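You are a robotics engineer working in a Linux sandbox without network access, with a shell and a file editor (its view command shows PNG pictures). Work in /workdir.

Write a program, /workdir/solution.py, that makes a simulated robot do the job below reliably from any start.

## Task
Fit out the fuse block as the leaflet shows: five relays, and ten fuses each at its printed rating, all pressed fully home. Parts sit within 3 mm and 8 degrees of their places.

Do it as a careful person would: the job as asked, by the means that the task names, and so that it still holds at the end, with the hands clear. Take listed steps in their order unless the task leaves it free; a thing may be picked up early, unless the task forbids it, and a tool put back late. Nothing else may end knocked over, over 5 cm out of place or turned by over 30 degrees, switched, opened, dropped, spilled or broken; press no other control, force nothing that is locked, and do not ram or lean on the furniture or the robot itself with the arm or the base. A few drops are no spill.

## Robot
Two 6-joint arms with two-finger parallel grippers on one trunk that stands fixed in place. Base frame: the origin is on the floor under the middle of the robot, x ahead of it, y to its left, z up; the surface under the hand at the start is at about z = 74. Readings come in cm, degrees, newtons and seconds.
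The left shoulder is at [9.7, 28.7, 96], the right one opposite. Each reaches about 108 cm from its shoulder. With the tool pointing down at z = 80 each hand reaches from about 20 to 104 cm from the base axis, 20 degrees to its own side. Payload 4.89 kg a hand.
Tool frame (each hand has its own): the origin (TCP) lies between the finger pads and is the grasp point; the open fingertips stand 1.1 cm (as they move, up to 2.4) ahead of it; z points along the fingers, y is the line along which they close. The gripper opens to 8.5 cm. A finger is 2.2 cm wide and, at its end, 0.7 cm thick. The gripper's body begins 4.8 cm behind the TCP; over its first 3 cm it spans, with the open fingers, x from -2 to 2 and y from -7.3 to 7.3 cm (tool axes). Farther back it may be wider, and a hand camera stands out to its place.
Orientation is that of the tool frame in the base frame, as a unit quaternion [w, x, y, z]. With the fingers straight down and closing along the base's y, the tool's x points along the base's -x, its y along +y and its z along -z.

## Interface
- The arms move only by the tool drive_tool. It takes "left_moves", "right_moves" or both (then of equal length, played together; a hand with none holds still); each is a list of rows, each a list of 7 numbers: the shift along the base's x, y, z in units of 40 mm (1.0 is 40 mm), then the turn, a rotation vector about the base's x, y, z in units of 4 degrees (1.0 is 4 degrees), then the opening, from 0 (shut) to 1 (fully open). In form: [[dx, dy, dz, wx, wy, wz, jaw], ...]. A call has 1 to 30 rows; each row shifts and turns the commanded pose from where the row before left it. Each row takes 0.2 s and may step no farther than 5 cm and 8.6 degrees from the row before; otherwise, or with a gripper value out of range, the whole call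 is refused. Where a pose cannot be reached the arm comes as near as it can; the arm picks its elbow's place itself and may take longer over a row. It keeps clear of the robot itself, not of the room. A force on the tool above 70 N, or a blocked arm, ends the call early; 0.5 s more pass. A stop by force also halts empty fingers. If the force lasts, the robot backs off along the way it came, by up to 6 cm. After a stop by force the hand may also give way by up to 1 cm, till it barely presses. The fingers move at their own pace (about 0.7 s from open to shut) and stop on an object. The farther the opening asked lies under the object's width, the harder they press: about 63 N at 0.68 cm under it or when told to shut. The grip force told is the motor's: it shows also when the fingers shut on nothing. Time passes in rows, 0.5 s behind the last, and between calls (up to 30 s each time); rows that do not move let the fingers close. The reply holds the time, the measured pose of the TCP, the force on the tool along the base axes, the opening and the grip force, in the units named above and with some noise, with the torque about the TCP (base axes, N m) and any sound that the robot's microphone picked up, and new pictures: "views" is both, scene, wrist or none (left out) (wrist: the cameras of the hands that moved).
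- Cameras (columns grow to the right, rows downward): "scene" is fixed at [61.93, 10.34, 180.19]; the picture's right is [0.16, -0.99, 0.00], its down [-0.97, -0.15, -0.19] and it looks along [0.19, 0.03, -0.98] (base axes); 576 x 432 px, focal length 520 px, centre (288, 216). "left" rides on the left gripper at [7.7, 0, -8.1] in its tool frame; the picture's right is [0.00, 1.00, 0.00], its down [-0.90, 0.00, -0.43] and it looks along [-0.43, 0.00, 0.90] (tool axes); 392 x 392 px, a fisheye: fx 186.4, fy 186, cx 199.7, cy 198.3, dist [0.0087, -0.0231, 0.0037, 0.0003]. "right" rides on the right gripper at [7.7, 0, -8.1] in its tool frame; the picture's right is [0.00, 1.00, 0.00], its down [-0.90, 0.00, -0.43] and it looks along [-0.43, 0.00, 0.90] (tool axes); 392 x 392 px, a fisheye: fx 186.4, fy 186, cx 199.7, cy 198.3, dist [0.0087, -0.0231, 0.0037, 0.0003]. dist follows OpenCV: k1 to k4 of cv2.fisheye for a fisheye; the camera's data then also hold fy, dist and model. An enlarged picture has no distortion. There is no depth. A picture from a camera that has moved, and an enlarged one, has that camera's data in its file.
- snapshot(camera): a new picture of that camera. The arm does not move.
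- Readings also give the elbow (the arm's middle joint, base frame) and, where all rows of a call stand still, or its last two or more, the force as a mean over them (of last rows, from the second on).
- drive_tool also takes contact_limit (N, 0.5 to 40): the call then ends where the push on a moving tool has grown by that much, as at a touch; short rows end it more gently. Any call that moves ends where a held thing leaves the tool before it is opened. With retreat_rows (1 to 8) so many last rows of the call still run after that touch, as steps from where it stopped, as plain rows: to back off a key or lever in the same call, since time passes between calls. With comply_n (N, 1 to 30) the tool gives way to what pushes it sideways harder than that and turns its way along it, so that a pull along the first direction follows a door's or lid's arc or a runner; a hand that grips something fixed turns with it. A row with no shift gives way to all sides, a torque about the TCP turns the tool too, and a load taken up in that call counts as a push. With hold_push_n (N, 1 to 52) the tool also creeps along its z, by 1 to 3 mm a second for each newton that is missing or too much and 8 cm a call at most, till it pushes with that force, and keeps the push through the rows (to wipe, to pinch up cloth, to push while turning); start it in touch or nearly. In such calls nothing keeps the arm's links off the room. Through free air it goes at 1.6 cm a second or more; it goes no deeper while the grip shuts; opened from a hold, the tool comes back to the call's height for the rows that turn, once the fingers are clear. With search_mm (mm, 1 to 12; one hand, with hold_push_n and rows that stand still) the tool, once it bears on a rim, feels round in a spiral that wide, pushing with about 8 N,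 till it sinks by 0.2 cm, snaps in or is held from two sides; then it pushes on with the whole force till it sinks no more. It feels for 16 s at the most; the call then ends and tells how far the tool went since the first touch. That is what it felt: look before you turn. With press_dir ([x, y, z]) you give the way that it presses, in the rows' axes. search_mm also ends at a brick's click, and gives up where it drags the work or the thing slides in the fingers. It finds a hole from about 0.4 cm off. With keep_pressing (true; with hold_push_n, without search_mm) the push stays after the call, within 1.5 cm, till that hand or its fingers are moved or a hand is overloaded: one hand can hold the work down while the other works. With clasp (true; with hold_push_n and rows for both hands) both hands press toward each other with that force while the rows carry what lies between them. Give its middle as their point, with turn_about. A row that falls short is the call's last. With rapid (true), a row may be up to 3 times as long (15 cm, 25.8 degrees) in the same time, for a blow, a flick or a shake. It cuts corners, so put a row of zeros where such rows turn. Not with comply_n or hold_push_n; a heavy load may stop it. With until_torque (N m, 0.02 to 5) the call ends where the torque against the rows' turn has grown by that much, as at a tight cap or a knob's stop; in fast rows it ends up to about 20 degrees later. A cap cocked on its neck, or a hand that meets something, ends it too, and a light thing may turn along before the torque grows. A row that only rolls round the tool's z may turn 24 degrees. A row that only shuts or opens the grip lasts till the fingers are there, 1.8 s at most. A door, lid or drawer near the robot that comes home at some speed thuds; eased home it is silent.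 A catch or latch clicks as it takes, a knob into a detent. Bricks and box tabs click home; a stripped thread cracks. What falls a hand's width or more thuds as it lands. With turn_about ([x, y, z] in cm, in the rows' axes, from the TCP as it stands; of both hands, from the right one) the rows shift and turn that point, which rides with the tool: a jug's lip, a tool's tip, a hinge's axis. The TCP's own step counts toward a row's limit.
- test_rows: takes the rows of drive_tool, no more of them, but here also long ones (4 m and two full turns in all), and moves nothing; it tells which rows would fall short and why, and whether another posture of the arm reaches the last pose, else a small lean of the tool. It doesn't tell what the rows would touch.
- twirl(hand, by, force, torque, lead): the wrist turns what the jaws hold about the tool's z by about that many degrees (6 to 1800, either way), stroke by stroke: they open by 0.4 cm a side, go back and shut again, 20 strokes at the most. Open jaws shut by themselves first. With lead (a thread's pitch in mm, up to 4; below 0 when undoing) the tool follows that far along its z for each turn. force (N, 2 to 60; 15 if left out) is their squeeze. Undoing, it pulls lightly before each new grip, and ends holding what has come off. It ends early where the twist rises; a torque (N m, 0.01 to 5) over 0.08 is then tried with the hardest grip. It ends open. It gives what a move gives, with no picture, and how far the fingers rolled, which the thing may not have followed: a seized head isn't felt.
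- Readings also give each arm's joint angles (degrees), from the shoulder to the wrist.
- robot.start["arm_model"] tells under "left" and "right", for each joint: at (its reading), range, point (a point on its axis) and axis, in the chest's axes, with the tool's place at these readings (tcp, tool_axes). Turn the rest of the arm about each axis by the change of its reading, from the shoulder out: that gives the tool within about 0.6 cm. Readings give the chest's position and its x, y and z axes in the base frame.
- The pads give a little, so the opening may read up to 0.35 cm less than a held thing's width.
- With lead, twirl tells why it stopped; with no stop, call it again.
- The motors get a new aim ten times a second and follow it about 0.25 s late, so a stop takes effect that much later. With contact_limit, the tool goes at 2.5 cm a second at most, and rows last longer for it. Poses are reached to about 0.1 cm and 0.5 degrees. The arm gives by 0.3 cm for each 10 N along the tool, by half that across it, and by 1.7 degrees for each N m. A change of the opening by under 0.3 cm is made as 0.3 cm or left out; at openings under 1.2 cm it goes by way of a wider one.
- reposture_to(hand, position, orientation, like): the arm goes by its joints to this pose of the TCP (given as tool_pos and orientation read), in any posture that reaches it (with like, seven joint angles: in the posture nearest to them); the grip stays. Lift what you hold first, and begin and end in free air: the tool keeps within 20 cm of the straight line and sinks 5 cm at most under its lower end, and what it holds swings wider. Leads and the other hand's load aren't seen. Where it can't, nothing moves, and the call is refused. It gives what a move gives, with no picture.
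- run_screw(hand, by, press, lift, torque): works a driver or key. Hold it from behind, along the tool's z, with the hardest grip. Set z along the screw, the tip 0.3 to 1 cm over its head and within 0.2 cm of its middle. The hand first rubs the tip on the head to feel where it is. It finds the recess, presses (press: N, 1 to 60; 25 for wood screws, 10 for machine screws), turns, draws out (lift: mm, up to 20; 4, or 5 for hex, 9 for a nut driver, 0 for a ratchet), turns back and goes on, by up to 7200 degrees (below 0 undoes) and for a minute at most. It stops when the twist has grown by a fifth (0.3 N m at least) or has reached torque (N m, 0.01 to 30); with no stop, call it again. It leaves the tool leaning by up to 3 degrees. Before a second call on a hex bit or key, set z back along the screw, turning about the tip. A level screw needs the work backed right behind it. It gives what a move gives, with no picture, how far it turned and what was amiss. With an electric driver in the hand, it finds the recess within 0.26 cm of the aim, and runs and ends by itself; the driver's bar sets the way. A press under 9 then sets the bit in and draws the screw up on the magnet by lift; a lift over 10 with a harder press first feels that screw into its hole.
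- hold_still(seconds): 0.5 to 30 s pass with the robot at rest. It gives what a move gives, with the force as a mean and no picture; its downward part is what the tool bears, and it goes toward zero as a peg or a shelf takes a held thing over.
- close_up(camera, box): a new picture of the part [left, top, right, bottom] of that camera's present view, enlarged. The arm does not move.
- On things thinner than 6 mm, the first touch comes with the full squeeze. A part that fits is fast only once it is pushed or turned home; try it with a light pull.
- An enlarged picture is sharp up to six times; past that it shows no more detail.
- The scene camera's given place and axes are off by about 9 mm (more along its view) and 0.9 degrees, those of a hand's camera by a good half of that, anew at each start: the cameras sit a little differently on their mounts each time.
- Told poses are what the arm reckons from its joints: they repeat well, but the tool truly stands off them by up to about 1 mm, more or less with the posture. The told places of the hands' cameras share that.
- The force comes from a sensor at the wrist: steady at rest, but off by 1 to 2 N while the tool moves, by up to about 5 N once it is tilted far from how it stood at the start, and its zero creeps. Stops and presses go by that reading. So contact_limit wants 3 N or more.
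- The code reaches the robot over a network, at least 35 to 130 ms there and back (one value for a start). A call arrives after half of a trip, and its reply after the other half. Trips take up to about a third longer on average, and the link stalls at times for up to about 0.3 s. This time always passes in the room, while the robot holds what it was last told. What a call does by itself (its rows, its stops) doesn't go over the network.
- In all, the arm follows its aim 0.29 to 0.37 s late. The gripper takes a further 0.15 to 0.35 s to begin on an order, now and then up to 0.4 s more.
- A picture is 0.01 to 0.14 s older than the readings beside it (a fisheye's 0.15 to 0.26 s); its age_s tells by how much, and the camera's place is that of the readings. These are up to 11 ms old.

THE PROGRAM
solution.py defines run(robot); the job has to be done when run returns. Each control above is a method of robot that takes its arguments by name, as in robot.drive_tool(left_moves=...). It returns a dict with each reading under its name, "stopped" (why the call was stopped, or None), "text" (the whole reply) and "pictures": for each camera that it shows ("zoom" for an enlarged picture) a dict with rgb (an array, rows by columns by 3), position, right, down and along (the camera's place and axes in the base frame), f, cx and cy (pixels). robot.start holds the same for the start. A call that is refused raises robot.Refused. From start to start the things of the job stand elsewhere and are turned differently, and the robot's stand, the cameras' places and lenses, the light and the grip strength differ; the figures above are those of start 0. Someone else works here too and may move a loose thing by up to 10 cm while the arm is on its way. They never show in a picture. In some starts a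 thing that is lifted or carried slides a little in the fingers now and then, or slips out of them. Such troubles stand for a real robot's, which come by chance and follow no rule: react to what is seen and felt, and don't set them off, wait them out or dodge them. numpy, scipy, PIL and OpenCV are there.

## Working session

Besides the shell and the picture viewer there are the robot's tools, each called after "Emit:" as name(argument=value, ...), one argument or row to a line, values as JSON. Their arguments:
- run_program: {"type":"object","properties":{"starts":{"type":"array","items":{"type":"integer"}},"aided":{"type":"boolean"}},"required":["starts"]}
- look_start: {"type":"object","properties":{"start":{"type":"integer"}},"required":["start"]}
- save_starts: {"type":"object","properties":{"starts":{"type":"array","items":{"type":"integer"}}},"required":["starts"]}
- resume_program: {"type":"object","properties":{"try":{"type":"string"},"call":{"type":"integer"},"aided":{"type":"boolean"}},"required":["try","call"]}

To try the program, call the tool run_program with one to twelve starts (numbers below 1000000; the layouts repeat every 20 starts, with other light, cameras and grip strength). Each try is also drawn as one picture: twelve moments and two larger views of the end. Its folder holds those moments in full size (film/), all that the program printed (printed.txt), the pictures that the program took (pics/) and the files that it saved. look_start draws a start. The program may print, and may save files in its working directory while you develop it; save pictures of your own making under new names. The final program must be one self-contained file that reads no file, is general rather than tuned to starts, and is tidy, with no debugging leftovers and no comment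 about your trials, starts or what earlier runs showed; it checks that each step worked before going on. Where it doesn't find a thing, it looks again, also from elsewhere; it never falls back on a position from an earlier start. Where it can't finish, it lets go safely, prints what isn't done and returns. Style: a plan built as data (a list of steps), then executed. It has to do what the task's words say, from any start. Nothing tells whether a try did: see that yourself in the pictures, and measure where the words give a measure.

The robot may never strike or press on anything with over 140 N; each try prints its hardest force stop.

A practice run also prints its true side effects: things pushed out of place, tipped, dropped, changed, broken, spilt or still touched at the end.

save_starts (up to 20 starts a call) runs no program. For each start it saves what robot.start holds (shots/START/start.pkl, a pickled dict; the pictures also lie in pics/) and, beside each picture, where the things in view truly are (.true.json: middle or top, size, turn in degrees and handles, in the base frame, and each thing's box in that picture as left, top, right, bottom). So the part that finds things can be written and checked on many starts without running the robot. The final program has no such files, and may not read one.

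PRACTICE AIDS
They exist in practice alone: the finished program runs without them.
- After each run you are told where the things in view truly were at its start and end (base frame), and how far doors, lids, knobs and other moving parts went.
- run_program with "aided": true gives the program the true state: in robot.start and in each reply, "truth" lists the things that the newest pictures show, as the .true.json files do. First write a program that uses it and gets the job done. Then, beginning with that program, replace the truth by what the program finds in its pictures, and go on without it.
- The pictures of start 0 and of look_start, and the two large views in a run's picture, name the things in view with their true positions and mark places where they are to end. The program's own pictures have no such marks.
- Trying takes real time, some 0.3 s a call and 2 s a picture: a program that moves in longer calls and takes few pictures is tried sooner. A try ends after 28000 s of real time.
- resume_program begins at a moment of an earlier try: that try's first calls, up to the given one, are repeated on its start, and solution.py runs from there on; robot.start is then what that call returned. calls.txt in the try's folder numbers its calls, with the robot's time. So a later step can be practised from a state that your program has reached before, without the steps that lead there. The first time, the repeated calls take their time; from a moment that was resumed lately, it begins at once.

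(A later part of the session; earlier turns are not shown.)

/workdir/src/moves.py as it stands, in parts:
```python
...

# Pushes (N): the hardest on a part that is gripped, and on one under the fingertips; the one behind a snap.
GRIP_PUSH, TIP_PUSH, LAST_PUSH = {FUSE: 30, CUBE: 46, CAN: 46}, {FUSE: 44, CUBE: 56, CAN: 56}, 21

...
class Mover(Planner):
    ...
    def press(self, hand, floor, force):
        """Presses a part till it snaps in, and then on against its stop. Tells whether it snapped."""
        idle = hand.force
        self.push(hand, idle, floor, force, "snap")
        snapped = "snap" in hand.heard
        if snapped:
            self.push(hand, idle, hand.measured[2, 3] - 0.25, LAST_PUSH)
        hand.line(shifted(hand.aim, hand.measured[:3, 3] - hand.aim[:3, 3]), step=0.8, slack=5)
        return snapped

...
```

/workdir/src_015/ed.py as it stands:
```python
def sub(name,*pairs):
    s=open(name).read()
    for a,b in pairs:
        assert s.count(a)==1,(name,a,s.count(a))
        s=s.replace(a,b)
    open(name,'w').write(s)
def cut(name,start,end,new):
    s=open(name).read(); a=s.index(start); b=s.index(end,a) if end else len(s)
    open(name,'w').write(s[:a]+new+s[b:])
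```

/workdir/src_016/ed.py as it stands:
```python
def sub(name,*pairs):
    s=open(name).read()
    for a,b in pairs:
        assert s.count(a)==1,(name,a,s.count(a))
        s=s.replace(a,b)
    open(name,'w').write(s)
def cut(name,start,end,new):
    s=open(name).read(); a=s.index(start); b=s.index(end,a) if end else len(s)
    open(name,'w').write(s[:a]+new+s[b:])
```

Emit:
run_program(
  starts=[500,503,504,505,506,507,510,511,513,518],
)

```text
start 500: the program ran to its end; ended at 1333 s after 858 calls; force stops 0; side effects: none; picture: runs/026_start500/film.png
truly, at the start (base frame, cm): green fuse middle [101.3, 37.6, 74.4], turned -3.0 degrees; red fuse middle [84.0, 35.5, 76.2], turned -90.0 degrees; yellow fuse middle [96.8, 24.1, 74.4], turned -67.0 degrees; blue fuse middle [72.3, 29.4, 74.4], turned -61.0 degrees; orange fuse middle [89.0, 40.7, 76.2], turned -90.0 degrees; yellow fuse middle [84.0, 38.1, 76.2], turned -90.0 degrees; green fuse middle [77.4, 37.7, 74.4], turned -79.0 degrees; orange fuse middle [86.3, 21.5, 74.7], turned 90.0 degrees; blue fuse middle [89.0, 32.9, 76.2], turned -90.0 degrees; red fuse middle [89.0, 38.1, 76.2], turned -90.0 degrees; black relay middle [96.1, -20.4, 75.4], turned 59.0 degrees; blue relay middle [84.0, -29.2, 76.5], turned -90.0 degrees; round flasher relay middle [96.3, -11.6, 75.5], turned -145.0 degrees; grey relay middle [73.7, -1.4, 75.4], turned -145.0 degrees; black relay middle [84.0, -24.2, 76.5], turned -90.0 degrees; purple fuse middle [84.0, 40.7, 76.2], turned -90.0 degrees
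truly, at the end (base frame, cm): green fuse middle [84.3, 1.1, 78.8], turned -90.0 degrees; red fuse middle [84.3, 14.1, 78.8], turned -90.0 degrees; yellow fuse middle [84.3, 3.7, 78.9], turned -90.0 degrees; blue fuse middle [84.3, -4.1, 78.9], turned -90.0 degrees; orange fuse middle [84.3, 6.3, 78.9], turned -90.0 degrees; yellow fuse middle [84.3, 11.5, 78.9], turned -90.0 degrees; green fuse middle [84.3, 16.7, 78.8], turned -90.0 degrees; orange fuse middle [84.3, -1.5, 78.8], turned -90.0 degrees; blue fuse middle [84.3, 8.9, 78.9], turned -90.0 degrees; red fuse middle [84.3, -6.7, 78.9], turned -90.0 degrees; black relay middle [89.9, -5.4, 79.2], turned -90.0 degrees; blue relay middle [89.9, 10.2, 79.2], turned -90.0 degrees; round flasher relay middle [89.9, 5.0, 79.5], turned -91.0 degrees; grey relay middle [89.9, -0.2, 79.2], turned -90.0 degrees; black relay middle [89.9, 15.4, 79.2], turned -90.0 degrees
Trying anew: the grey relay is no longer where it was
All five relays and ten fuses are home.

start 503: the program ran to its end; ended at 1540 s after 940 calls; force stops 0; side effects: none; picture: runs/026_start503/film.png
truly, at the start (base frame, cm): green fuse middle [84.0, 15.5, 76.2], turned -90.0 degrees; red fuse middle [65.3, 15.2, 74.4], turned 69.0 degrees; yellow fuse middle [89.5, 6.2, 74.4], turned 97.0 degrees; blue fuse middle [67.4, 4.1, 74.4], turned 95.0 degrees; orange fuse middle [84.0, 20.7, 76.2], turned -90.0 degrees; yellow fuse middle [79.0, 18.1, 76.2], turned -90.0 degrees; green fuse middle [79.0, 12.9, 76.2], turned -90.0 degrees; orange fuse middle [83.9, 4.1, 74.6], turned -99.0 degrees; blue fuse middle [99.5, 1.4, 74.4], turned -115.0 degrees; red fuse middle [84.0, 18.1, 76.2], turned -90.0 degrees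; black relay middle [84.0, -44.2, 76.5], turned -90.0 degrees; blue relay middle [61.1, -37.3, 75.4], turned -91.0 degrees; round flasher relay middle [82.2, -32.9, 75.5], turned -19.0 degrees; grey relay middle [66.5, -30.5, 75.4], turned -14.0 degrees; black relay middle [70.2, -41.9, 75.4], turned -130.0 degrees; purple fuse middle [79.0, 20.7, 76.2], turned -90.0 degrees
truly, at the end (base frame, cm): green fuse middle [79.3, -18.9, 78.8], turned 90.0 degrees; red fuse middle [79.3, -26.7, 78.9], turned 90.0 degrees; yellow fuse middle [79.3, -16.3, 78.9], turned 90.0 degrees; blue fuse middle [79.3, -11.1, 78.8], turned -90.0 degrees; orange fuse middle [79.3, -13.7, 78.9], turned -90.0 degrees; yellow fuse middle [79.3, -8.5, 78.9], turned -90.0 degrees; green fuse middle [79.3, -3.3, 78.9], turned -90.0 degrees; orange fuse middle [79.3, -21.5, 78.8], turned -90.0 degrees; blue fuse middle [79.3, -24.1, 78.9], turned -90.0 degrees; red fuse middle [79.3, -5.9, 78.8], turned -90.0 degrees; black relay middle [84.9, -4.6, 79.2], turned -90.0 degrees; blue relay middle [84.9, -9.8, 79.2], turned -90.0 degrees; round flasher relay middle [84.9, -15.0, 79.5], turned -91.0 degrees; grey relay middle [84.9, -20.2, 79.2], turned -90.0 degrees; black relay middle [84.9, -25.4, 79.2], turned -90.0 degrees
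All five relays and ten fuses are home.

start 504: the program ran to its end; ended at 1722 s after 1059 calls; force stops 0; side effects: none; picture: runs/026_start504/film.png
truly, at the start (base frame, cm): green fuse middle [74.0, 35.5, 76.2], turned -90.0 degrees; red fuse middle [56.3, 28.9, 74.4], turned -179.0 degrees; yellow fuse middle [86.4, 25.0, 74.4], turned 113.0 degrees; blue fuse middle [50.0, 27.7, 74.4], turned 90.0 degrees; orange fuse middle [76.9, 50.1, 74.4], turned -170.0 degrees; yellow fuse middle [60.6, 39.0, 74.4], turned -115.0 degrees; green fuse middle [69.0, 32.9, 76.2], turned -90.0 degrees; orange fuse middle [79.9, 16.8, 74.4], turned -87.0 degrees; blue fuse middle [74.0, 32.9, 76.2], turned -90.0 degrees; red fuse middle [81.4, 39.0, 74.4], turned 129.0 degrees; black relay middle [90.7, -28.0, 75.4], turned -16.0 degrees; blue relay middle [71.3, -34.6, 75.8], turned -115.0 degrees; round flasher relay middle [78.4, -19.2, 75.5], turned 69.0 degrees; grey relay middle [61.1, -13.7, 75.4], turned -141.0 degrees; black relay middle [60.1, -26.6, 75.4], turned -78.0 degrees; purple fuse middle [69.0, 40.7, 76.2], turned -90.0 degrees
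truly, at the end (base frame, cm): green fuse middle [69.3, 1.1, 78.9], turned -90.0 degrees; red fuse middle [69.3, 14.1, 78.8], turned 90.0 degrees; yellow fuse middle [69.3, 3.7, 78.8], turned -90.0 degrees; blue fuse middle [69.3, -4.1, 78.9], turned 90.0 degrees; orange fuse middle [69.3, 6.3, 78.8], turned 90.0 degrees; yellow fuse middle [69.3, 11.5, 78.9], turned 90.0 degrees; green fuse middle [69.3, 16.7, 78.9], turned -90.0 degrees; orange fuse middle [69.3, -1.5, 78.8], turned -90.0 degrees; blue fuse middle [69.3, 8.9, 78.8], turned -90.0 degrees; red fuse middle [69.3, -6.7, 78.9], turned 90.0 degrees; black relay middle [74.9, -5.4, 79.2], turned -90.0 degrees; blue relay middle [74.9, 10.2, 79.2], turned -90.0 degrees; round flasher relay middle [74.9, 5.0, 79.5], turned -90.0 degrees; grey relay middle [74.9, -0.2, 79.2], turned -90.0 degrees; black relay middle [74.9, 15.4, 79.2], turned -90.0 degrees
Trying anew: the left hand was stopped on its way (stopped in row 12 (left hand): the held thing left the tool; the commanded pose is now the measured one)
Trying anew: the left hand was stopped on its way (stopped in row 22 (left hand): the held thing left the tool; the commanded pose is now the measured one)
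All five relays and ten fuses are home.

start 505: the program ran to its end; ended at 1691 s after 1086 calls; force stops 0; side effects: none; picture: runs/026_start505/film.png
truly, at the start (base frame, cm): green fuse middle [86.4, 34.3, 74.4], turned 61.0 degrees; red fuse middle [64.0, 35.5, 76.2], turned -90.0 degrees; yellow fuse middle [70.3, 23.3, 74.5], turned -89.0 degrees; blue fuse middle [60.2, 24.0, 74.5], turned -103.0 degrees; orange fuse middle [79.9, 35.7, 74.4], turned 90.0 degrees; yellow fuse middle [64.0, 38.1, 76.2], turned -90.0 degrees; green fuse middle [64.0, 32.9, 76.2], turned -90.0 degrees; orange fuse middle [78.0, 18.0, 74.4], turned 129.0 degrees; blue fuse middle [79.1, 29.5, 74.4], turned 15.0 degrees; red fuse middle [74.8, 38.3, 74.4], turned -71.0 degrees; black relay middle [84.8, -24.4, 75.4], turned 122.0 degrees; blue relay middle [45.2, -29.9, 75.4], turned -160.0 degrees; round flasher relay middle [70.3, -13.6, 75.5], turned -53.0 degrees; grey relay middle [47.6, -8.7, 75.4], turned 173.0 degrees; black relay middle [55.2, -22.7, 75.4], turned -131.0 degrees; purple fuse middle [64.0, 40.7, 76.2], turned -90.0 degrees
truly, at the end (base frame, cm): green fuse middle [64.3, 1.1, 78.8], turned 90.0 degrees; red fuse middle [64.3, 14.1, 78.8], turned -90.0 degrees; yellow fuse middle [64.3, 3.7, 78.8], turned -90.0 degrees; blue fuse middle [64.3, -4.1, 78.9], turned -90.0 degrees; orange fuse middle [64.3, 6.3, 78.9], turned 90.0 degrees; yellow fuse middle [64.3, 11.5, 78.8], turned -90.0 degrees; green fuse middle [64.3, 16.7, 78.8], turned -90.0 degrees; orange fuse middle [64.3, -1.5, 78.8], turned 90.0 degrees; blue fuse middle [64.3, 8.9, 78.8], turned 90.0 degrees; red fuse middle [64.3, -6.7, 78.8], turned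 90.0 degrees; black relay middle [69.9, -5.4, 79.2], turned -90.0 degrees; blue relay middle [69.9, 10.2, 79.2], turned -90.0 degrees; round flasher relay middle [69.9, 5.0, 79.5], turned -91.0 degrees; grey relay middle [69.9, -0.2, 79.2], turned -90.0 degrees; black relay middle [69.9, 15.4, 79.2], turned -90.0 degrees
All five relays and ten fuses are home.

start 506: the program ran to its end; ended at 1450 s after 915 calls; force stops 0; side effects: none; picture: runs/026_start506/film.png
truly, at the start (base frame, cm): green fuse middle [85.2, 21.9, 74.4], turned 140.0 degrees; red fuse middle [69.0, 15.5, 76.2], turned -90.0 degrees; yellow fuse middle [71.6, 2.0, 74.6], turned 90.0 degrees; blue fuse middle [69.0, 10.3, 76.2], turned -90.0 degrees; orange fuse middle [91.8, 21.4, 74.4], turned -49.0 degrees; yellow fuse middle [69.0, 18.1, 76.2], turned -90.0 degrees; green fuse middle [69.0, 12.9, 76.2], turned -90.0 degrees; orange fuse middle [82.0, -1.7, 74.4], turned -144.0 degrees; blue fuse middle [84.9, 7.9, 74.4], turned 174.0 degrees; red fuse middle [74.0, 18.1, 76.2], turned -90.0 degrees; black relay middle [74.0, -44.2, 76.5], turned -90.0 degrees; blue relay middle [58.8, -48.4, 75.4], turned 13.0 degrees; round flasher relay middle [74.2, -33.8, 75.5], turned 108.0 degrees; grey relay middle [58.2, -29.7, 75.4], turned 131.0 degrees; black relay middle [54.7, -37.2, 75.4], turned 133.0 degrees; purple fuse middle [69.0, 20.7, 76.2], turned -90.0 degrees
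truly, at the end (base frame, cm): green fuse middle [69.3, -18.9, 78.8], turned 90.0 degrees; red fuse middle [69.3, -5.9, 78.8], turned -90.0 degrees; yellow fuse middle [69.3, -16.3, 78.9], turned -90.0 degrees; blue fuse middle [69.3, -11.1, 78.8], turned -90.0 degrees; orange fuse middle [69.3, -13.7, 78.9], turned 90.0 degrees; yellow fuse middle [69.3, -8.5, 78.8], turned -90.0 degrees; green fuse middle [69.3, -3.3, 78.8], turned -90.0 degrees; orange fuse middle [69.3, -21.5, 78.8], turned -90.0 degrees; blue fuse middle [69.3, -24.1, 78.8], turned -90.0 degrees; red fuse middle [69.3, -26.7, 78.9], turned 90.0 degrees; black relay middle [74.9, -4.6, 79.2], turned -90.0 degrees; blue relay middle [74.9, -9.8, 79.2], turned -90.0 degrees; round flasher relay middle [74.9, -15.0, 79.6], turned -91.0 degrees; grey relay middle [74.9, -20.2, 79.2], turned -90.0 degrees; black relay middle [74.9, -25.4, 79.2], turned -90.0 degrees
All five relays and ten fuses are home.

start 507: the program ran to its end; ended at 1564 s after 1019 calls; force stops 0; side effects: none; picture: runs/026_start507/film.png
truly, at the start (base frame, cm): green fuse middle [95.6, 28.4, 74.4], turned 18.0 degrees; red fuse middle [79.0, 30.5, 76.2], turned -90.0 degrees; yellow fuse middle [92.8, 12.1, 74.4], turned 175.0 degrees; blue fuse middle [79.0, 25.3, 76.2], turned -90.0 degrees; orange fuse middle [94.1, 37.5, 74.4], turned -36.0 degrees; yellow fuse middle [79.0, 33.1, 76.2], turned -90.0 degrees; green fuse middle [79.0, 27.9, 76.2], turned -90.0 degrees; orange fuse middle [84.4, 18.5, 74.5], turned 44.0 degrees; blue fuse middle [92.3, 20.7, 74.4], turned -100.0 degrees; red fuse middle [88.8, 29.3, 74.4], turned 89.0 degrees; black relay middle [94.4, -31.6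, 75.4], turned 85.0 degrees; blue relay middle [68.4, -31.9, 75.4], turned -95.0 degrees; round flasher relay middle [94.3, -23.5, 75.5], turned -2.0 degrees; grey relay middle [83.0, -20.0, 75.7], turned 89.0 degrees; black relay middle [79.0, -29.2, 76.5], turned -90.0 degrees; purple fuse middle [79.0, 35.7, 76.2], turned -90.0 degrees
truly, at the end (base frame, cm): green fuse middle [79.3, -3.9, 78.8], turned 90.0 degrees; red fuse middle [79.3, 9.1, 78.9], turned -90.0 degrees; yellow fuse middle [79.3, -1.3, 78.8], turned -90.0 degrees; blue fuse middle [79.3, 3.9, 78.9], turned -90.0 degrees; orange fuse middle [79.3, 1.3, 78.9], turned -90.0 degrees; yellow fuse middle [79.3, 6.5, 78.9], turned -90.0 degrees; green fuse middle [79.3, 11.7, 78.8], turned -90.0 degrees; orange fuse middle [79.3, -6.5, 78.9], turned 90.0 degrees; blue fuse middle [79.3, -9.1, 78.9], turned -90.0 degrees; red fuse middle [79.3, -11.7, 78.9], turned 90.0 degrees; black relay middle [84.9, -10.4, 79.2], turned -90.0 degrees; blue relay middle [84.9, 5.2, 79.2], turned -90.0 degrees; round flasher relay middle [84.9, 0.0, 79.5], turned -91.0 degrees; grey relay middle [84.9, -5.2, 79.2], turned -90.0 degrees; black relay middle [84.9, 10.4, 79.2], turned -90.0 degrees
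Trying anew: the right hand was stopped on its way (stopped in row 14 (right hand): the held thing left the tool; the commanded pose is now the measured one)
All five relays and ten fuses are home.

start 510: the program ran to its end; ended at 1431 s after 883 calls; force stops 0; side effects: none; picture: runs/026_start510/film.png
truly, at the start (base frame, cm): green fuse middle [69.0, 25.5, 76.2], turned -90.0 degrees; red fuse middle [51.8, 19.6, 74.4], turned 13.0 degrees; yellow fuse middle [69.0, 17.7, 76.2], turned -90.0 degrees; blue fuse middle [64.0, 20.3, 76.2], turned -90.0 degrees; orange fuse middle [83.2, 36.6, 74.4], turned -28.0 degrees; yellow fuse middle [64.0, 28.1, 76.2], turned -90.0 degrees; green fuse middle [42.9, 12.9, 74.4], turned -115.0 degrees; orange fuse middle [69.0, 20.3, 76.2], turned -90.0 degrees; blue fuse middle [69.0, 22.9, 76.2], turned -90.0 degrees; red fuse middle [82.5, 30.4, 74.4], turned 13.0 degrees; black relay middle [79.2, -36.4, 75.4], turned 62.0 degrees; blue relay middle [52.1, -26.7, 75.4], turned -131.0 degrees; round flasher relay middle [79.1, -27.6, 75.5], turned 173.0 degrees; grey relay middle [67.0, -22.6, 75.6], turned -90.0 degrees; black relay middle [58.6, -31.0, 75.4], turned 92.0 degrees; purple fuse middle [64.0, 30.7, 76.2], turned -90.0 degrees
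truly, at the end (base frame, cm): green fuse middle [64.3, 6.7, 78.8], turned -90.0 degrees; red fuse middle [64.3, 4.1, 78.8], turned -90.0 degrees; yellow fuse middle [64.3, -6.3, 78.9], turned -90.0 degrees; blue fuse middle [64.3, -14.1, 78.9], turned -90.0 degrees; orange fuse middle [64.3, -11.5, 78.8], turned -90.0 degrees; yellow fuse middle [64.3, 1.5, 78.8], turned -90.0 degrees; green fuse middle [64.3, -8.9, 78.8], turned -90.0 degrees; orange fuse middle [64.3, -3.7, 78.8], turned -90.0 degrees; blue fuse middle [64.3, -1.1, 78.8], turned -90.0 degrees; red fuse middle [64.3, -16.7, 78.8], turned 90.0 degrees; black relay middle [69.9, 5.4, 79.2], turned -90.0 degrees; blue relay middle [69.9, 0.2, 79.2], turned -90.0 degrees; round flasher relay middle [69.9, -5.0, 79.5], turned -91.0 degrees; grey relay middle [69.9, -10.2, 79.2], turned -90.0 degrees; black relay middle [69.9, -15.4, 79.2], turned -90.0 degrees
Trying anew: the right hand was stopped on its way (stopped in row 21 (right hand): the held thing left the tool; the commanded pose is now the measured one)
All five relays and ten fuses are home.

start 511: the program ran to its end; ended at 1386 s after 875 calls; force stops 0; side effects: none; picture: runs/026_start511/film.png
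truly, at the start (base frame, cm): green fuse middle [74.0, 15.5, 76.2], turned -90.0 degrees; red fuse middle [62.5, 11.8, 74.4], turned 78.0 degrees; yellow fuse middle [92.6, 4.7, 74.4], turned 130.0 degrees; blue fuse middle [69.0, 10.3, 76.2], turned -90.0 degrees; orange fuse middle [75.3, 24.8, 74.6], turned 78.0 degrees; yellow fuse middle [69.2, 25.7, 74.5], turned 116.0 degrees; green fuse middle [69.0, 12.9, 76.2], turned -90.0 degrees; orange fuse middle [74.0, 10.3, 76.2], turned -90.0 degrees; blue fuse middle [74.0, 12.9, 76.2], turned -90.0 degrees; red fuse middle [83.4, 21.2, 74.4], turned 115.0 degrees; black relay middle [81.5, -53.2, 75.4], turned -40.0 degrees; blue relay middle [62.3, -44.0, 75.4], turned 51.0 degrees; round flasher relay middle [79.7, -37.4, 75.5], turned 11.0 degrees; grey relay middle [69.0, -39.2, 76.5], turned -90.0 degrees; black relay middle [69.0, -44.2, 76.5], turned -90.0 degrees; purple fuse middle [69.0, 20.7, 76.2], turned -90.0 degrees
truly, at the end (base frame, cm): green fuse middle [69.3, -3.3, 78.9], turned -90.0 degrees; red fuse middle [69.3, -5.9, 78.8], turned -90.0 degrees; yellow fuse middle [69.3, -8.5, 78.8], turned 90.0 degrees; blue fuse middle [69.3, -11.1, 78.8], turned -90.0 degrees; orange fuse middle [69.3, -21.5, 78.8], turned 90.0 degrees; yellow fuse middle [69.3, -16.3, 78.8], turned 90.0 degrees; green fuse middle [69.3, -18.9, 78.9], turned -90.0 degrees; orange fuse middle [69.3, -13.7, 78.9], turned -90.0 degrees; blue fuse middle [69.3, -24.1, 78.8], turned -90.0 degrees; red fuse middle [69.3, -26.7, 78.8], turned 90.0 degrees; black relay middle [74.9, -25.4, 79.2], turned -90.0 degrees; blue relay middle [74.9, -9.8, 79.2], turned -90.0 degrees; round flasher relay middle [74.9, -15.0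, 79.5], turned -90.0 degrees; grey relay middle [74.9, -20.2, 79.2], turned -90.0 degrees; black relay middle [74.9, -4.6, 79.2], turned -90.0 degrees
All five relays and ten fuses are home.

start 513: the program ran to its end; ended at 1639 s after 1041 calls; force stops 0; side effects: none; picture: runs/026_start513/film.png
truly, at the start (base frame, cm): green fuse middle [102.4, 18.4, 74.4], turned 44.0 degrees; red fuse middle [84.0, 20.5, 76.2], turned -90.0 degrees; yellow fuse middle [88.7, 6.4, 74.7], turned 90.0 degrees; blue fuse middle [71.5, -4.6, 74.4], turned -172.0 degrees; orange fuse middle [107.3, 24.6, 74.4], turned 90.0 degrees; yellow fuse middle [84.0, 23.1, 76.2], turned -90.0 degrees; green fuse middle [84.0, 17.9, 76.2], turned -90.0 degrees; orange fuse middle [96.9, 5.0, 74.4], turned -178.0 degrees; blue fuse middle [92.9, 16.2, 74.4], turned 180.0 degrees; red fuse middle [98.4, 12.5, 74.4], turned 167.0 degrees; black relay middle [97.3, -41.9, 75.4], turned -116.0 degrees; blue relay middle [84.0, -44.2, 76.5], turned -90.0 degrees; round flasher relay middle [99.1, -30.5, 75.5], turned -75.0 degrees; grey relay middle [79.1, -29.9, 75.4], turned -141.0 degrees; black relay middle [84.0, -39.2, 76.5], turned -90.0 degrees; purple fuse middle [84.0, 25.7, 76.2], turned -90.0 degrees
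truly, at the end (base frame, cm): green fuse middle [84.3, -13.9, 78.9], turned 90.0 degrees; red fuse middle [84.3, -0.9, 78.8], turned -90.0 degrees; yellow fuse middle [84.3, -11.3, 78.9], turned -90.0 degrees; blue fuse middle [84.3, -6.1, 78.8], turned -90.0 degrees; orange fuse middle [84.3, -16.5, 78.9], turned 90.0 degrees; yellow fuse middle [84.3, -3.5, 78.9], turned -90.0 degrees; green fuse middle [84.3, 1.7, 78.8], turned -90.0 degrees; orange fuse middle [84.3, -8.7, 78.8], turned -90.0 degrees; blue fuse middle [84.3, -19.1, 78.8], turned -90.0 degrees; red fuse middle [84.3, -21.7, 78.8], turned -90.0 degrees; black relay middle [89.9, -20.4, 79.2], turned -90.0 degrees; blue relay middle [89.9, -4.8, 79.2], turned -90.0 degrees; round flasher relay middle [89.9, -10.0, 79.5], turned -90.0 degrees; grey relay middle [89.9, -15.2, 79.2], turned -90.0 degrees; black relay middle [89.9, 0.4, 79.2], turned -90.0 degrees
Trying anew: the 40 A fuse is no longer where it was
All five relays and ten fuses are home.

start 518: the program ran to its end; ended at 1567 s after 1009 calls; force stops 0; side effects: none; picture: runs/026_start518/film.png
truly, at the start (base frame, cm): green fuse middle [73.0, 28.8, 74.4], turned -177.0 degrees; red fuse middle [64.0, 30.5, 76.2], turned -90.0 degrees; yellow fuse middle [76.4, 15.2, 74.4], turned 114.0 degrees; blue fuse middle [64.0, 25.3, 76.2], turned -90.0 degrees; orange fuse middle [78.9, 34.5, 74.4], turned -154.0 degrees; yellow fuse middle [58.8, 37.1, 74.4], turned 66.0 degrees; green fuse middle [48.2, 15.3, 74.4], turned 90.0 degrees; orange fuse middle [68.0, 19.0, 74.6], turned -90.0 degrees; blue fuse middle [76.1, 23.3, 74.4], turned -9.0 degrees; red fuse middle [69.0, 33.1, 76.2], turned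 -90.0 degrees; black relay middle [81.6, -29.8, 75.4], turned -157.0 degrees; blue relay middle [64.0, -34.2, 76.5], turned -90.0 degrees; round flasher relay middle [78.0, -15.4, 75.5], turned 169.0 degrees; grey relay middle [52.1, -23.7, 75.4], turned -174.0 degrees; black relay middle [57.5, -35.4, 75.4], turned -1.0 degrees; purple fuse middle [64.0, 35.7, 76.2], turned -90.0 degrees
truly, at the end (base frame, cm): green fuse middle [64.3, -3.9, 78.9], turned 90.0 degrees; red fuse middle [64.3, 9.1, 78.8], turned -90.0 degrees; yellow fuse middle [64.3, -1.3, 78.9], turned 90.0 degrees; blue fuse middle [64.3, 3.9, 78.9], turned -90.0 degrees; orange fuse middle [64.3, 1.3, 78.9], turned -90.0 degrees; yellow fuse middle [64.3, 6.5, 78.8], turned 90.0 degrees; green fuse middle [64.3, 11.7, 78.9], turned 90.0 degrees; orange fuse middle [64.3, -6.5, 78.9], turned 90.0 degrees; blue fuse middle [64.3, -9.1, 78.8], turned 90.0 degrees; red fuse middle [64.3, -11.7, 78.8], turned -90.0 degrees; black relay middle [69.9, -10.4, 79.2], turned -90.0 degrees; blue relay middle [69.9, 5.2, 79.2], turned -90.0 degrees; round flasher relay middle [69.9, 0.0, 79.5], turned -89.0 degrees; grey relay middle [69.9, -5.2, 79.2], turned -90.0 degrees; black relay middle [69.9, 10.4, 79.2], turned -90.0 degrees
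Trying anew: the black relay is no longer where it was
Trying anew: the 20 A fuse has slid far in the fingers
All five relays and ten fuses are home.
```

```bash
cd /workdir; python - <<'E'
import sys; sys.path.insert(0,'src')
from ed import *
sub('src/moves.py',('the one behind a snap.','the range of that behind a snap.'),('CAN: 56}, 21','CAN: 56}, (21, 42)'),
('hand.measured[2, 3] - 0.25, LAST_PUSH)','hand.measured[2, 3] - 0.2, np.clip(hand.force[2] + 3, *LAST_PUSH))'))
E
python build.py; cp final.py solution.py; cp final.py solution_v4.py; diff solution_v3.py solution_v4.py | grep '^>'
```

```text
unused ['run'] twice ['LABELS', 'boxes']
2086 lines; 0 over 130; note 0
> # Pushes (N): the hardest on a part that is gripped, and on one under the fingertips; the range of that behind a snap.
> GRIP_PUSH, TIP_PUSH, LAST_PUSH = {FUSE: 30, CUBE: 46, CAN: 46}, {FUSE: 44, CUBE: 56, CAN: 56}, (21, 42)
>             self.push(hand, idle, hand.measured[2, 3] - 0.2, np.clip(hand.force[2] + 3, *LAST_PUSH))
```

Emit:
run_program(
  starts=[601,602,608,609,612,614,615,616,617,619],
)

```text
start 601: the program ran to its end; ended at 1364 s after 901 calls; force stops 0; side effects: none; picture: runs/027_start601/film.png
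truly, at the start (base frame, cm): green fuse middle [74.0, 30.5, 76.2], turned -90.0 degrees; red fuse middle [69.0, 30.5, 76.2], turned -90.0 degrees; yellow fuse middle [87.8, 22.7, 74.4], turned 3.0 degrees; blue fuse middle [53.5, 24.4, 74.4], turned 42.0 degrees; orange fuse middle [78.9, 43.9, 74.4], turned 20.0 degrees; yellow fuse middle [57.1, 30.2, 74.4], turned 77.0 degrees; green fuse middle [69.0, 27.9, 76.2], turned -90.0 degrees; orange fuse middle [88.1, 28.0, 74.4], turned -66.0 degrees; blue fuse middle [74.0, 27.9, 76.2], turned -90.0 degrees; red fuse middle [74.0, 33.1, 76.2], turned -90.0 degrees; black relay middle [74.0, -29.2, 76.5], turned -90.0 degrees; blue relay middle [74.3, -44.4, 75.4], turned -22.0 degrees; round flasher relay middle [69.6, -18.1, 75.5], turned 116.0 degrees; grey relay middle [59.6, -25.1, 75.4], turned -123.0 degrees; black relay middle [50.0, -23.3, 75.4], turned 107.0 degrees; purple fuse middle [69.0, 35.7, 76.2], turned -90.0 degrees
truly, at the end (base frame, cm): green fuse middle [69.3, -3.9, 78.8], turned -90.0 degrees; red fuse middle [69.3, 9.1, 78.8], turned -90.0 degrees; yellow fuse middle [69.3, -1.3, 78.9], turned 90.0 degrees; blue fuse middle [69.3, -9.1, 78.9], turned 90.0 degrees; orange fuse middle [69.3, 1.3, 78.9], turned 90.0 degrees; yellow fuse middle [69.4, 6.5, 78.9], turned -90.0 degrees; green fuse middle [69.3, 11.7, 78.8], turned -90.0 degrees; orange fuse middle [69.3, -6.5, 78.8], turned -90.0 degrees; blue fuse middle [69.3, 3.9, 78.8], turned -90.0 degrees; red fuse middle [69.3, -11.7, 78.8], turned -90.0 degrees; black relay middle [74.9, 10.4, 79.2], turned -90.0 degrees; blue relay middle [74.9, 5.2, 79.2], turned -90.0 degrees; round flasher relay middle [74.9, 0.0, 79.5],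 turned -90.0 degrees; grey relay middle [74.9, -5.2, 79.2], turned -90.0 degrees; black relay middle [74.9, -10.4, 79.2], turned -90.0 degrees
Trying anew: the 20 A fuse sits badly in the fingers
All five relays and ten fuses are home.

start 602: the program ran to its end; ended at 1400 s after 894 calls; force stops 0; side effects: none; picture: runs/027_start602/film.png
truly, at the start (base frame, cm): green fuse middle [74.0, 20.5, 76.2], turned -90.0 degrees; red fuse middle [69.0, 20.5, 76.2], turned -90.0 degrees; yellow fuse middle [88.5, 14.5, 74.4], turned -18.0 degrees; blue fuse middle [60.3, 15.0, 74.4], turned 75.0 degrees; orange fuse middle [88.0, 26.4, 74.4], turned 171.0 degrees; yellow fuse middle [61.1, 30.1, 74.4], turned -52.0 degrees; green fuse middle [61.3, 8.4, 74.4], turned -81.0 degrees; orange fuse middle [74.0, 15.3, 76.2], turned -90.0 degrees; blue fuse middle [74.0, 17.9, 76.2], turned -90.0 degrees; red fuse middle [79.5, 28.2, 74.4], turned -28.0 degrees; black relay middle [74.0, -39.2, 76.5], turned -90.0 degrees; blue relay middle [53.7, -39.7, 75.4], turned 94.0 degrees; round flasher relay middle [81.1, -30.4, 75.5], turned 47.0 degrees; grey relay middle [70.7, -26.5, 75.7], turned -90.0 degrees; black relay middle [69.0, -39.2, 76.5], turned -90.0 degrees; purple fuse middle [69.0, 25.7, 76.2], turned -90.0 degrees
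truly, at the end (base frame, cm): green fuse middle [69.3, 1.7, 78.9], turned -90.0 degrees; red fuse middle [69.3, -0.9, 78.8], turned -90.0 degrees; yellow fuse middle [69.3, -11.3, 78.9], turned -90.0 degrees; blue fuse middle [69.3, -19.1, 78.9], turned 90.0 degrees; orange fuse middle [69.3, -16.5, 78.9], turned 90.0 degrees; yellow fuse middle [69.3, -3.5, 78.8], turned 90.0 degrees; green fuse middle [69.3, -13.9, 78.8], turned -90.0 degrees; orange fuse middle [69.3, -8.7, 78.8], turned -90.0 degrees; blue fuse middle [69.3, -6.1, 78.8], turned -90.0 degrees; red fuse middle [69.3, -21.7, 78.8], turned -90.0 degrees; black relay middle [74.9, 0.4, 79.2], turned -90.0 degrees; blue relay middle [74.9, -4.8, 79.2], turned -90.0 degrees; round flasher relay middle [74.9, -10.0, 79.5], turned -91.0 degrees; grey relay middle [74.9, -15.2, 79.2], turned -90.0 degrees; black relay middle [74.9, -20.4, 79.2], turned -90.0 degrees
All five relays and ten fuses are home.

start 608: the program ran to its end; ended at 1338 s after 881 calls; force stops 0; side effects: none; picture: runs/027_start608/film.png
truly, at the start (base frame, cm): green fuse middle [64.0, 30.5, 76.2], turned -90.0 degrees; red fuse middle [59.0, 30.5, 76.2], turned -90.0 degrees; yellow fuse middle [60.6, 17.7, 74.6], turned 103.0 degrees; blue fuse middle [59.0, 25.3, 76.2], turned -90.0 degrees; orange fuse middle [65.1, 42.5, 74.4], turned 167.0 degrees; yellow fuse middle [59.0, 33.1, 76.2], turned -90.0 degrees; green fuse middle [59.0, 27.9, 76.2], turned -90.0 degrees; orange fuse middle [78.3, 20.2, 74.4], turned 87.0 degrees; blue fuse middle [64.0, 27.9, 76.2], turned -90.0 degrees; red fuse middle [80.5, 31.7, 74.4], turned 14.0 degrees; black relay middle [71.8, -20.0, 75.4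], turned 86.0 degrees; blue relay middle [46.2, -32.5, 75.4], turned -67.0 degrees; round flasher relay middle [65.5, -18.7, 75.5], turned -67.0 degrees; grey relay middle [53.8, -20.4, 75.4], turned -49.0 degrees; black relay middle [59.0, -29.2, 76.5], turned -90.0 degrees; purple fuse middle [59.0, 35.7, 76.2], turned -90.0 degrees
truly, at the end (base frame, cm): green fuse middle [59.3, -3.9, 78.9], turned -90.0 degrees; red fuse middle [59.3, 9.1, 78.9], turned -90.0 degrees; yellow fuse middle [59.3, -1.3, 78.8], turned 90.0 degrees; blue fuse middle [59.3, 3.9, 78.8], turned -90.0 degrees; orange fuse middle [59.3, 1.3, 78.8], turned 90.0 degrees; yellow fuse middle [59.3, 6.5, 78.8], turned -90.0 degrees; green fuse middle [59.3, 11.7, 78.8], turned -90.0 degrees; orange fuse middle [59.3, -6.5, 78.8], turned 90.0 degrees; blue fuse middle [59.3, -9.1, 78.8], turned -90.0 degrees; red fuse middle [59.3, -11.7, 78.8], turned 90.0 degrees; black relay middle [64.9, -10.4, 79.2], turned -90.0 degrees; blue relay middle [64.9, 5.2, 79.2], turned -90.0 degrees; round flasher relay middle [64.9, 0.0, 79.5], turned -90.0 degrees; grey relay middle [64.9, -5.2, 79.2], turned -90.0 degrees; black relay middle [64.9, 10.4, 79.2], turned -90.0 degrees
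All five relays and ten fuses are home.

start 609: the program ran to its end; ended at 1868 s after 1228 calls; force stops 0; side effects: none; picture: runs/027_start609/film.png
truly, at the start (base frame, cm): green fuse middle [80.4, 16.7, 74.4], turned 147.0 degrees; red fuse middle [69.0, 25.5, 76.2], turned -90.0 degrees; yellow fuse middle [82.8, -2.8, 74.4], turned 130.0 degrees; blue fuse middle [69.0, 20.3, 76.2], turned -90.0 degrees; orange fuse middle [81.4, 36.0, 74.4], turned -145.0 degrees; yellow fuse middle [69.0, 28.1, 76.2], turned -90.0 degrees; green fuse middle [69.0, 22.9, 76.2], turned -90.0 degrees; orange fuse middle [85.0, 6.1, 74.4], turned 169.0 degrees; blue fuse middle [74.0, 22.9, 76.2], turned -90.0 degrees; red fuse middle [74.0, 28.1, 76.2], turned -90.0 degrees; black relay middle [74.0, -34.2, 76.5], turned -90.0 degrees; blue relay middle [58.3, -31.3, 75.4], turned -67.0 degrees; round flasher relay middle [81.3, -23.6, 75.5], turned 52.0 degrees; grey relay middle [71.1, -21.6, 75.7], turned -98.0 degrees; black relay middle [69.0, -34.2, 76.5], turned -90.0 degrees; purple fuse middle [69.0, 30.7, 76.2], turned -90.0 degrees
truly, at the end (base frame, cm): green fuse middle [69.3, -8.9, 78.9], turned 90.0 degrees; red fuse middle [69.3, 4.1, 78.8], turned -90.0 degrees; yellow fuse middle [69.3, -6.3, 78.8], turned 90.0 degrees; blue fuse middle [69.3, -1.1, 78.8], turned -90.0 degrees; orange fuse middle [69.3, -3.7, 78.9], turned 90.0 degrees; yellow fuse middle [69.3, 1.5, 78.9], turned -90.0 degrees; green fuse middle [69.3, 6.7, 78.9], turned -90.0 degrees; orange fuse middle [69.3, -11.5, 78.9], turned -90.0 degrees; blue fuse middle [69.3, -14.1, 78.9], turned -90.0 degrees; red fuse middle [69.3, -16.7, 78.8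], turned -90.0 degrees; black relay middle [74.9, 5.4, 79.2], turned -90.0 degrees; blue relay middle [74.9, 0.2, 79.2], turned -90.0 degrees; round flasher relay middle [74.9, -5.0, 79.5], turned -91.0 degrees; grey relay middle [74.9, -10.2, 79.2], turned -90.0 degrees; black relay middle [74.9, -15.4, 79.2], turned -90.0 degrees
Trying anew: the right hand was stopped on its way (stopped in row 25 (right hand): the held thing left the tool; the commanded pose is now the measured one)
Trying anew: the right hand was stopped on its way (stopped in row 15 (right hand): the held thing left the tool; the commanded pose is now the measured one)
Trying anew: the flasher doesn't go into its place
Trying anew: the left hand was stopped on its way (stopped in row 9 (left hand): the held thing left the tool; the commanded pose is now the measured one)
Trying anew: the left hand was stopped on its way (stopped in row 6 (left hand): the held thing left the tool; the commanded pose is now the measured one)
All five relays and ten fuses are home.

start 612: the program ran to its end; ended at 1661 s after 1053 calls; force stops 0; side effects: none; picture: runs/027_start612/film.png
truly, at the start (base frame, cm): green fuse middle [84.0, 20.5, 76.2], turned -90.0 degrees; red fuse middle [79.0, 20.5, 76.2], turned -90.0 degrees; yellow fuse middle [83.6, 8.0, 74.6], turned 90.0 degrees; blue fuse middle [79.0, 15.3, 76.2], turned -90.0 degrees; orange fuse middle [97.4, 24.6, 74.4], turned 40.0 degrees; yellow fuse middle [68.5, 23.1, 74.4], turned 160.0 degrees; green fuse middle [71.6, 4.3, 74.4], turned 27.0 degrees; orange fuse middle [88.9, 6.3, 74.6], turned 1.0 degrees; blue fuse middle [99.3, 13.3, 74.4], turned 130.0 degrees; red fuse middle [90.8, 24.8, 74.4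], turned 105.0 degrees; black relay middle [84.0, -39.2, 76.5], turned -90.0 degrees; blue relay middle [62.9, -40.9, 75.4], turned 17.0 degrees; round flasher relay middle [82.3, -28.8, 75.5], turned -83.0 degrees; grey relay middle [70.7, -33.3, 75.4], turned 113.0 degrees; black relay middle [79.0, -39.2, 76.5], turned -90.0 degrees; purple fuse middle [79.0, 25.7, 76.2], turned -90.0 degrees
truly, at the end (base frame, cm): green fuse middle [79.3, 1.7, 78.9], turned -90.0 degrees; red fuse middle [79.3, -0.9, 78.8], turned -90.0 degrees; yellow fuse middle [79.3, -11.3, 78.8], turned 90.0 degrees; blue fuse middle [79.3, -6.1, 78.8], turned -90.0 degrees; orange fuse middle [79.3, -8.7, 78.8], turned 90.0 degrees; yellow fuse middle [79.3, -3.5, 78.8], turned 90.0 degrees; green fuse middle [79.3, -13.9, 78.8], turned 90.0 degrees; orange fuse middle [79.3, -16.5, 78.8], turned -90.0 degrees; blue fuse middle [79.3, -19.1, 78.8], turned -90.0 degrees; red fuse middle [79.3, -21.7, 78.9], turned 90.0 degrees; black relay middle [84.9, 0.4, 79.2], turned -90.0 degrees; blue relay middle [84.9, -4.8, 79.2], turned -90.0 degrees; round flasher relay middle [84.9, -10.0, 79.5], turned -89.0 degrees; grey relay middle [84.9, -15.2, 79.2], turned -90.0 degrees; black relay middle [84.9, -20.4, 79.2], turned -90.0 degrees
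Trying anew: the right hand was stopped on its way (stopped in row 5 (right hand): the held thing left the tool; the commanded pose is now the measured one)
Trying anew: the flasher has slid far in the fingers
Trying anew: the flasher is no longer where it was
All five relays and ten fuses are home.

start 614: the program ran to its end; ended at 1516 s after 962 calls; force stops 0; side effects: none; picture: runs/027_start614/film.png
truly, at the start (base frame, cm): green fuse middle [74.0, 25.5, 76.2], turned -90.0 degrees; red fuse middle [69.0, 25.5, 76.2], turned -90.0 degrees; yellow fuse middle [74.0, 17.7, 76.2], turned -90.0 degrees; blue fuse middle [69.0, 20.3, 76.2], turned -90.0 degrees; orange fuse middle [91.7, 20.8, 74.4], turned -143.0 degrees; yellow fuse middle [61.8, 34.7, 74.4], turned 66.0 degrees; green fuse middle [59.8, 13.6, 74.4], turned 141.0 degrees; orange fuse middle [74.0, 20.3, 76.2], turned -90.0 degrees; blue fuse middle [83.9, 20.0, 74.4], turned 17.0 degrees; red fuse middle [79.4, 38.6, 74.4], turned -160.0 degrees; black relay middle [74.0, -34.2, 76.5], turned -90.0 degrees; blue relay middle [57.6, -39.4, 75.4], turned -94.0 degrees; round flasher relay middle [83.1, -27.6, 75.5], turned 107.0 degrees; grey relay middle [61.9, -23.3, 75.4], turned 36.0 degrees; black relay middle [69.0, -34.2, 76.5], turned -90.0 degrees; purple fuse middle [69.0, 30.7, 76.2], turned -90.0 degrees
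truly, at the end (base frame, cm): green fuse middle [69.3, 6.7, 78.9], turned -90.0 degrees; red fuse middle [69.3, 4.1, 78.9], turned -90.0 degrees; yellow fuse middle [69.3, 1.5, 78.8], turned -90.0 degrees; blue fuse middle [69.3, -1.1, 78.9], turned -90.0 degrees; orange fuse middle [69.3, -11.5, 78.8], turned 90.0 degrees; yellow fuse middle [69.3, -6.3, 78.8], turned 90.0 degrees; green fuse middle [69.3, -8.9, 78.8], turned 90.0 degrees; orange fuse middle [69.3, -3.7, 78.9], turned -90.0 degrees; blue fuse middle [69.3, -14.1, 78.9], turned -90.0 degrees; red fuse middle [69.3, -16.7, 78.8], turned 90.0 degrees; black relay middle [74.9, 5.4, 79.2], turned -90.0 degrees; blue relay middle [74.9, 0.2, 79.2], turned -90.0 degrees; round flasher relay middle [74.9, -5.0, 79.5], turned -91.0 degrees; grey relay middle [74.9, -10.2, 79.2], turned -90.0 degrees; black relay middle [74.9, -15.4, 79.2], turned -90.0 degrees
Trying anew: the right hand was stopped on its way (stopped in row 16 (right hand): the held thing left the tool; the commanded pose is now the measured one)
Trying anew: the left hand was stopped on its way (stopped in row 17 (left hand): the held thing left the tool; the commanded pose is now the measured one)
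Trying anew: the left hand was stopped on its way (stopped in row 20 (left hand): the held thing left the tool; the commanded pose is now the measured one)
All five relays and ten fuses are home.

start 615: the program ran to its end; ended at 1475 s after 935 calls; force stops 0; side effects: none; picture: runs/027_start615/film.png
truly, at the start (base frame, cm): green fuse middle [84.0, 30.5, 76.2], turned -90.0 degrees; red fuse middle [62.7, 17.0, 74.4], turned -82.0 degrees; yellow fuse middle [84.0, 22.7, 76.2], turned -90.0 degrees; blue fuse middle [79.0, 25.3, 76.2], turned -90.0 degrees; orange fuse middle [84.1, 44.9, 74.4], turned 139.0 degrees; yellow fuse middle [71.1, 41.0, 74.4], turned 20.0 degrees; green fuse middle [69.3, 27.7, 74.4], turned 66.0 degrees; orange fuse middle [91.8, 20.3, 74.4], turned -147.0 degrees; blue fuse middle [84.0, 27.9, 76.2], turned -90.0 degrees; red fuse middle [87.9, 36.1, 74.4], turned -117.0 degrees; black relay middle [93.2, -24.8, 75.4], turned 107.0 degrees; blue relay middle [69.3, -26.2, 75.4], turned -14.0 degrees; round flasher relay middle [89.6, -17.9, 75.5], turned 33.0 degrees; grey relay middle [76.6, -18.7, 75.4], turned -116.0 degrees; black relay middle [79.0, -29.2, 76.5], turned -90.0 degrees; purple fuse middle [79.0, 35.7, 76.2], turned -90.0 degrees
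truly, at the end (base frame, cm): green fuse middle [79.3, 11.7, 78.8], turned -90.0 degrees; red fuse middle [79.3, 9.1, 78.9], turned -90.0 degrees; yellow fuse middle [79.3, 6.5, 78.9], turned -90.0 degrees; blue fuse middle [79.3, -9.1, 78.9], turned -90.0 degrees; orange fuse middle [79.3, -6.5, 78.9], turned 90.0 degrees; yellow fuse middle [79.3, -1.3, 78.8], turned 90.0 degrees; green fuse middle [79.3, -3.9, 78.8], turned 90.0 degrees; orange fuse middle [79.3, 1.3, 78.8], turned -90.0 degrees; blue fuse middle [79.3, 3.9, 78.8], turned -90.0 degrees; red fuse middle [79.3, -11.7, 78.9], turned -90.0 degrees; black relay middle [84.9, -10.4, 79.2], turned -90.0 degrees; blue relay middle [84.9, 5.2, 79.2], turned -90.0 degrees; round flasher relay middle [84.9, 0.0, 79.5], turned -90.0 degrees; grey relay middle [84.9, -5.2, 79.2], turned -90.0 degrees; black relay middle [84.9, 10.4, 79.2], turned -90.0 degrees
All five relays and ten fuses are home.

start 616: the program ran to its end; ended at 1444 s after 928 calls; force stops 0; side effects: none; picture: runs/027_start616/film.png
truly, at the start (base frame, cm): green fuse middle [82.6, 27.0, 74.4], turned -146.0 degrees; red fuse middle [56.6, 27.2, 74.4], turned -173.0 degrees; yellow fuse middle [74.7, 15.3, 74.4], turned -105.0 degrees; blue fuse middle [45.2, 12.8, 74.4], turned -61.0 degrees; orange fuse middle [78.2, 41.7, 74.4], turned 63.0 degrees; yellow fuse middle [45.1, 33.5, 74.4], turned 140.0 degrees; green fuse middle [64.0, 22.9, 76.2], turned -90.0 degrees; orange fuse middle [69.0, 20.3, 76.2], turned -90.0 degrees; blue fuse middle [69.0, 22.9, 76.2], turned -90.0 degrees; red fuse middle [81.3, 34.5, 74.4], turned -18.0 degrees; black relay middle [69.0, -34.2, 76.5], turned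 -90.0 degrees; blue relay middle [77.2, -35.2, 75.4], turned 141.0 degrees; round flasher relay middle [69.0, -29.2, 76.8], turned -90.0 degrees; grey relay middle [63.4, -22.9, 75.5], turned -90.0 degrees; black relay middle [54.2, -39.7, 75.4], turned -109.0 degrees; purple fuse middle [64.0, 30.7, 76.2], turned -90.0 degrees
truly, at the end (base frame, cm): green fuse middle [64.3, -8.9, 78.8], turned 90.0 degrees; red fuse middle [64.3, -16.7, 78.8], turned 90.0 degrees; yellow fuse middle [64.3, -6.3, 78.8], turned -90.0 degrees; blue fuse middle [64.3, -14.1, 78.9], turned -90.0 degrees; orange fuse middle [64.3, -11.5, 78.9], turned 90.0 degrees; yellow fuse middle [64.3, 1.5, 78.8], turned 90.0 degrees; green fuse middle [64.3, 6.7, 78.8], turned -90.0 degrees; orange fuse middle [64.3, -3.7, 78.8], turned -90.0 degrees; blue fuse middle [64.3, -1.1, 78.8], turned -90.0 degrees; red fuse middle [64.3, 4.1, 78.8], turned 90.0 degrees; black relay middle [69.9, 5.4, 79.2], turned -90.0 degrees; blue relay middle [69.9, 0.2, 79.2], turned -90.0 degrees; round flasher relay middle [69.9, -5.0, 79.5], turned -91.0 degrees; grey relay middle [69.9, -10.2, 79.2], turned -90.0 degrees; black relay middle [69.9, -15.4, 79.2], turned -90.0 degrees
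Trying anew: the fingers didn't close on the 50 A fuse
All five relays and ten fuses are home.

start 617: the program ran to its end; ended at 1525 s after 918 calls; force stops 0; side effects: none; picture: runs/027_start617/film.png
truly, at the start (base frame, cm): green fuse middle [80.8, 27.0, 74.4], turned -5.0 degrees; red fuse middle [53.4, 21.9, 74.4], turned 166.0 degrees; yellow fuse middle [86.5, 14.3, 74.4], turned 86.0 degrees; blue fuse middle [64.0, 20.3, 76.2], turned -90.0 degrees; orange fuse middle [86.4, 20.9, 74.4], turned 9.0 degrees; yellow fuse middle [64.0, 28.1, 76.2], turned -90.0 degrees; green fuse middle [64.0, 22.9, 76.2], turned -90.0 degrees; orange fuse middle [76.0, 12.4, 74.4], turned 73.0 degrees; blue fuse middle [80.3, 21.0, 74.4], turned -109.0 degrees; red fuse middle [69.0, 28.1, 76.2], turned -90.0 degrees; black relay middle [73.8, -45.6, 75.4], turned 66.0 degrees; blue relay middle [62.7, -50.8, 75.4], turned 161.0 degrees; round flasher relay middle [69.0, -29.2, 76.8], turned -90.0 degrees; grey relay middle [56.9, -30.7, 75.4], turned -76.0 degrees; black relay middle [51.4, -28.2, 75.4], turned 1.0 degrees; purple fuse middle [64.0, 30.7, 76.2], turned -90.0 degrees
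truly, at the end (base frame, cm): green fuse middle [64.3, -8.9, 78.8], turned -90.0 degrees; red fuse middle [64.3, -16.7, 78.8], turned 90.0 degrees; yellow fuse middle [64.3, -6.3, 78.8], turned 90.0 degrees; blue fuse middle [64.3, -1.1, 78.9], turned -90.0 degrees; orange fuse middle [64.3, -3.7, 78.8], turned 90.0 degrees; yellow fuse middle [64.3, 1.5, 78.8], turned -90.0 degrees; green fuse middle [64.3, 6.7, 78.8], turned -90.0 degrees; orange fuse middle [64.3, -11.5, 78.9], turned 90.0 degrees; blue fuse middle [64.3, -14.1, 78.9], turned -90.0 degrees; red fuse middle [64.3, 4.1, 78.9], turned -90.0 degrees; black relay middle [69.9, -15.4, 79.2], turned -90.0 degrees; blue relay middle [69.9, 0.2, 79.2], turned -90.0 degrees; round flasher relay middle [69.9, -5.0, 79.5], turned -91.0 degrees; grey relay middle [69.9, -10.2, 79.2], turned -90.0 degrees; black relay middle [69.9, 5.4, 79.2], turned -90.0 degrees
All five relays and ten fuses are home.

start 619: the program ran to its end; ended at 1552 s after 960 calls; force stops 0; side effects: none; picture: runs/027_start619/film.png
truly, at the start (base frame, cm): green fuse middle [93.5, 40.2, 74.4], turned -109.0 degrees; red fuse middle [74.0, 35.5, 76.2], turned -90.0 degrees; yellow fuse middle [83.1, 25.1, 74.4], turned 158.0 degrees; blue fuse middle [74.0, 30.3, 76.2], turned -90.0 degrees; orange fuse middle [83.5, 46.8, 74.4], turned -75.0 degrees; yellow fuse middle [76.6, 45.7, 74.5], turned 139.0 degrees; green fuse middle [74.0, 32.9, 76.2], turned -90.0 degrees; orange fuse middle [91.1, 32.7, 74.4], turned -178.0 degrees; blue fuse middle [84.2, 35.8, 74.4], turned 26.0 degrees; red fuse middle [83.7, 41.8, 74.4], turned 83.0 degrees; black relay middle [87.0, -19.6, 75.4], turned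 165.0 degrees; blue relay middle [70.8, -36.8, 75.4], turned 79.0 degrees; round flasher relay middle [80.5, -13.4, 75.5], turned 85.0 degrees; grey relay middle [74.0, -19.2, 76.5], turned -90.0 degrees; black relay middle [74.0, -24.2, 76.5], turned -90.0 degrees; purple fuse middle [74.0, 40.7, 76.2], turned -90.0 degrees
truly, at the end (base frame, cm): green fuse middle [74.3, 1.1, 78.8], turned -90.0 degrees; red fuse middle [74.3, 14.1, 78.8], turned -90.0 degrees; yellow fuse middle [74.3, 11.5, 78.8], turned 90.0 degrees; blue fuse middle [74.3, 8.9, 78.9], turned -90.0 degrees; orange fuse middle [74.3, 6.3, 78.9], turned -90.0 degrees; yellow fuse middle [74.3, 3.7, 78.9], turned 90.0 degrees; green fuse middle [74.3, 16.7, 78.8], turned -90.0 degrees; orange fuse middle [74.3, -1.5, 78.8], turned 90.0 degrees; blue fuse middle [74.3, -4.1, 78.8], turned 90.0 degrees; red fuse middle [74.3, -6.7, 78.8], turned 90.0 degrees; black relay middle [79.9, -5.4, 79.2], turned -90.0 degrees; blue relay middle [79.9, 10.2, 79.2], turned -90.0 degrees; round flasher relay middle [79.9, 5.0, 79.5], turned -91.0 degrees; grey relay middle [79.9, -0.2, 79.2], turned -90.0 degrees; black relay middle [79.9, 15.4, 79.2], turned -90.0 degrees
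All five relays and ten fuses are home.
```

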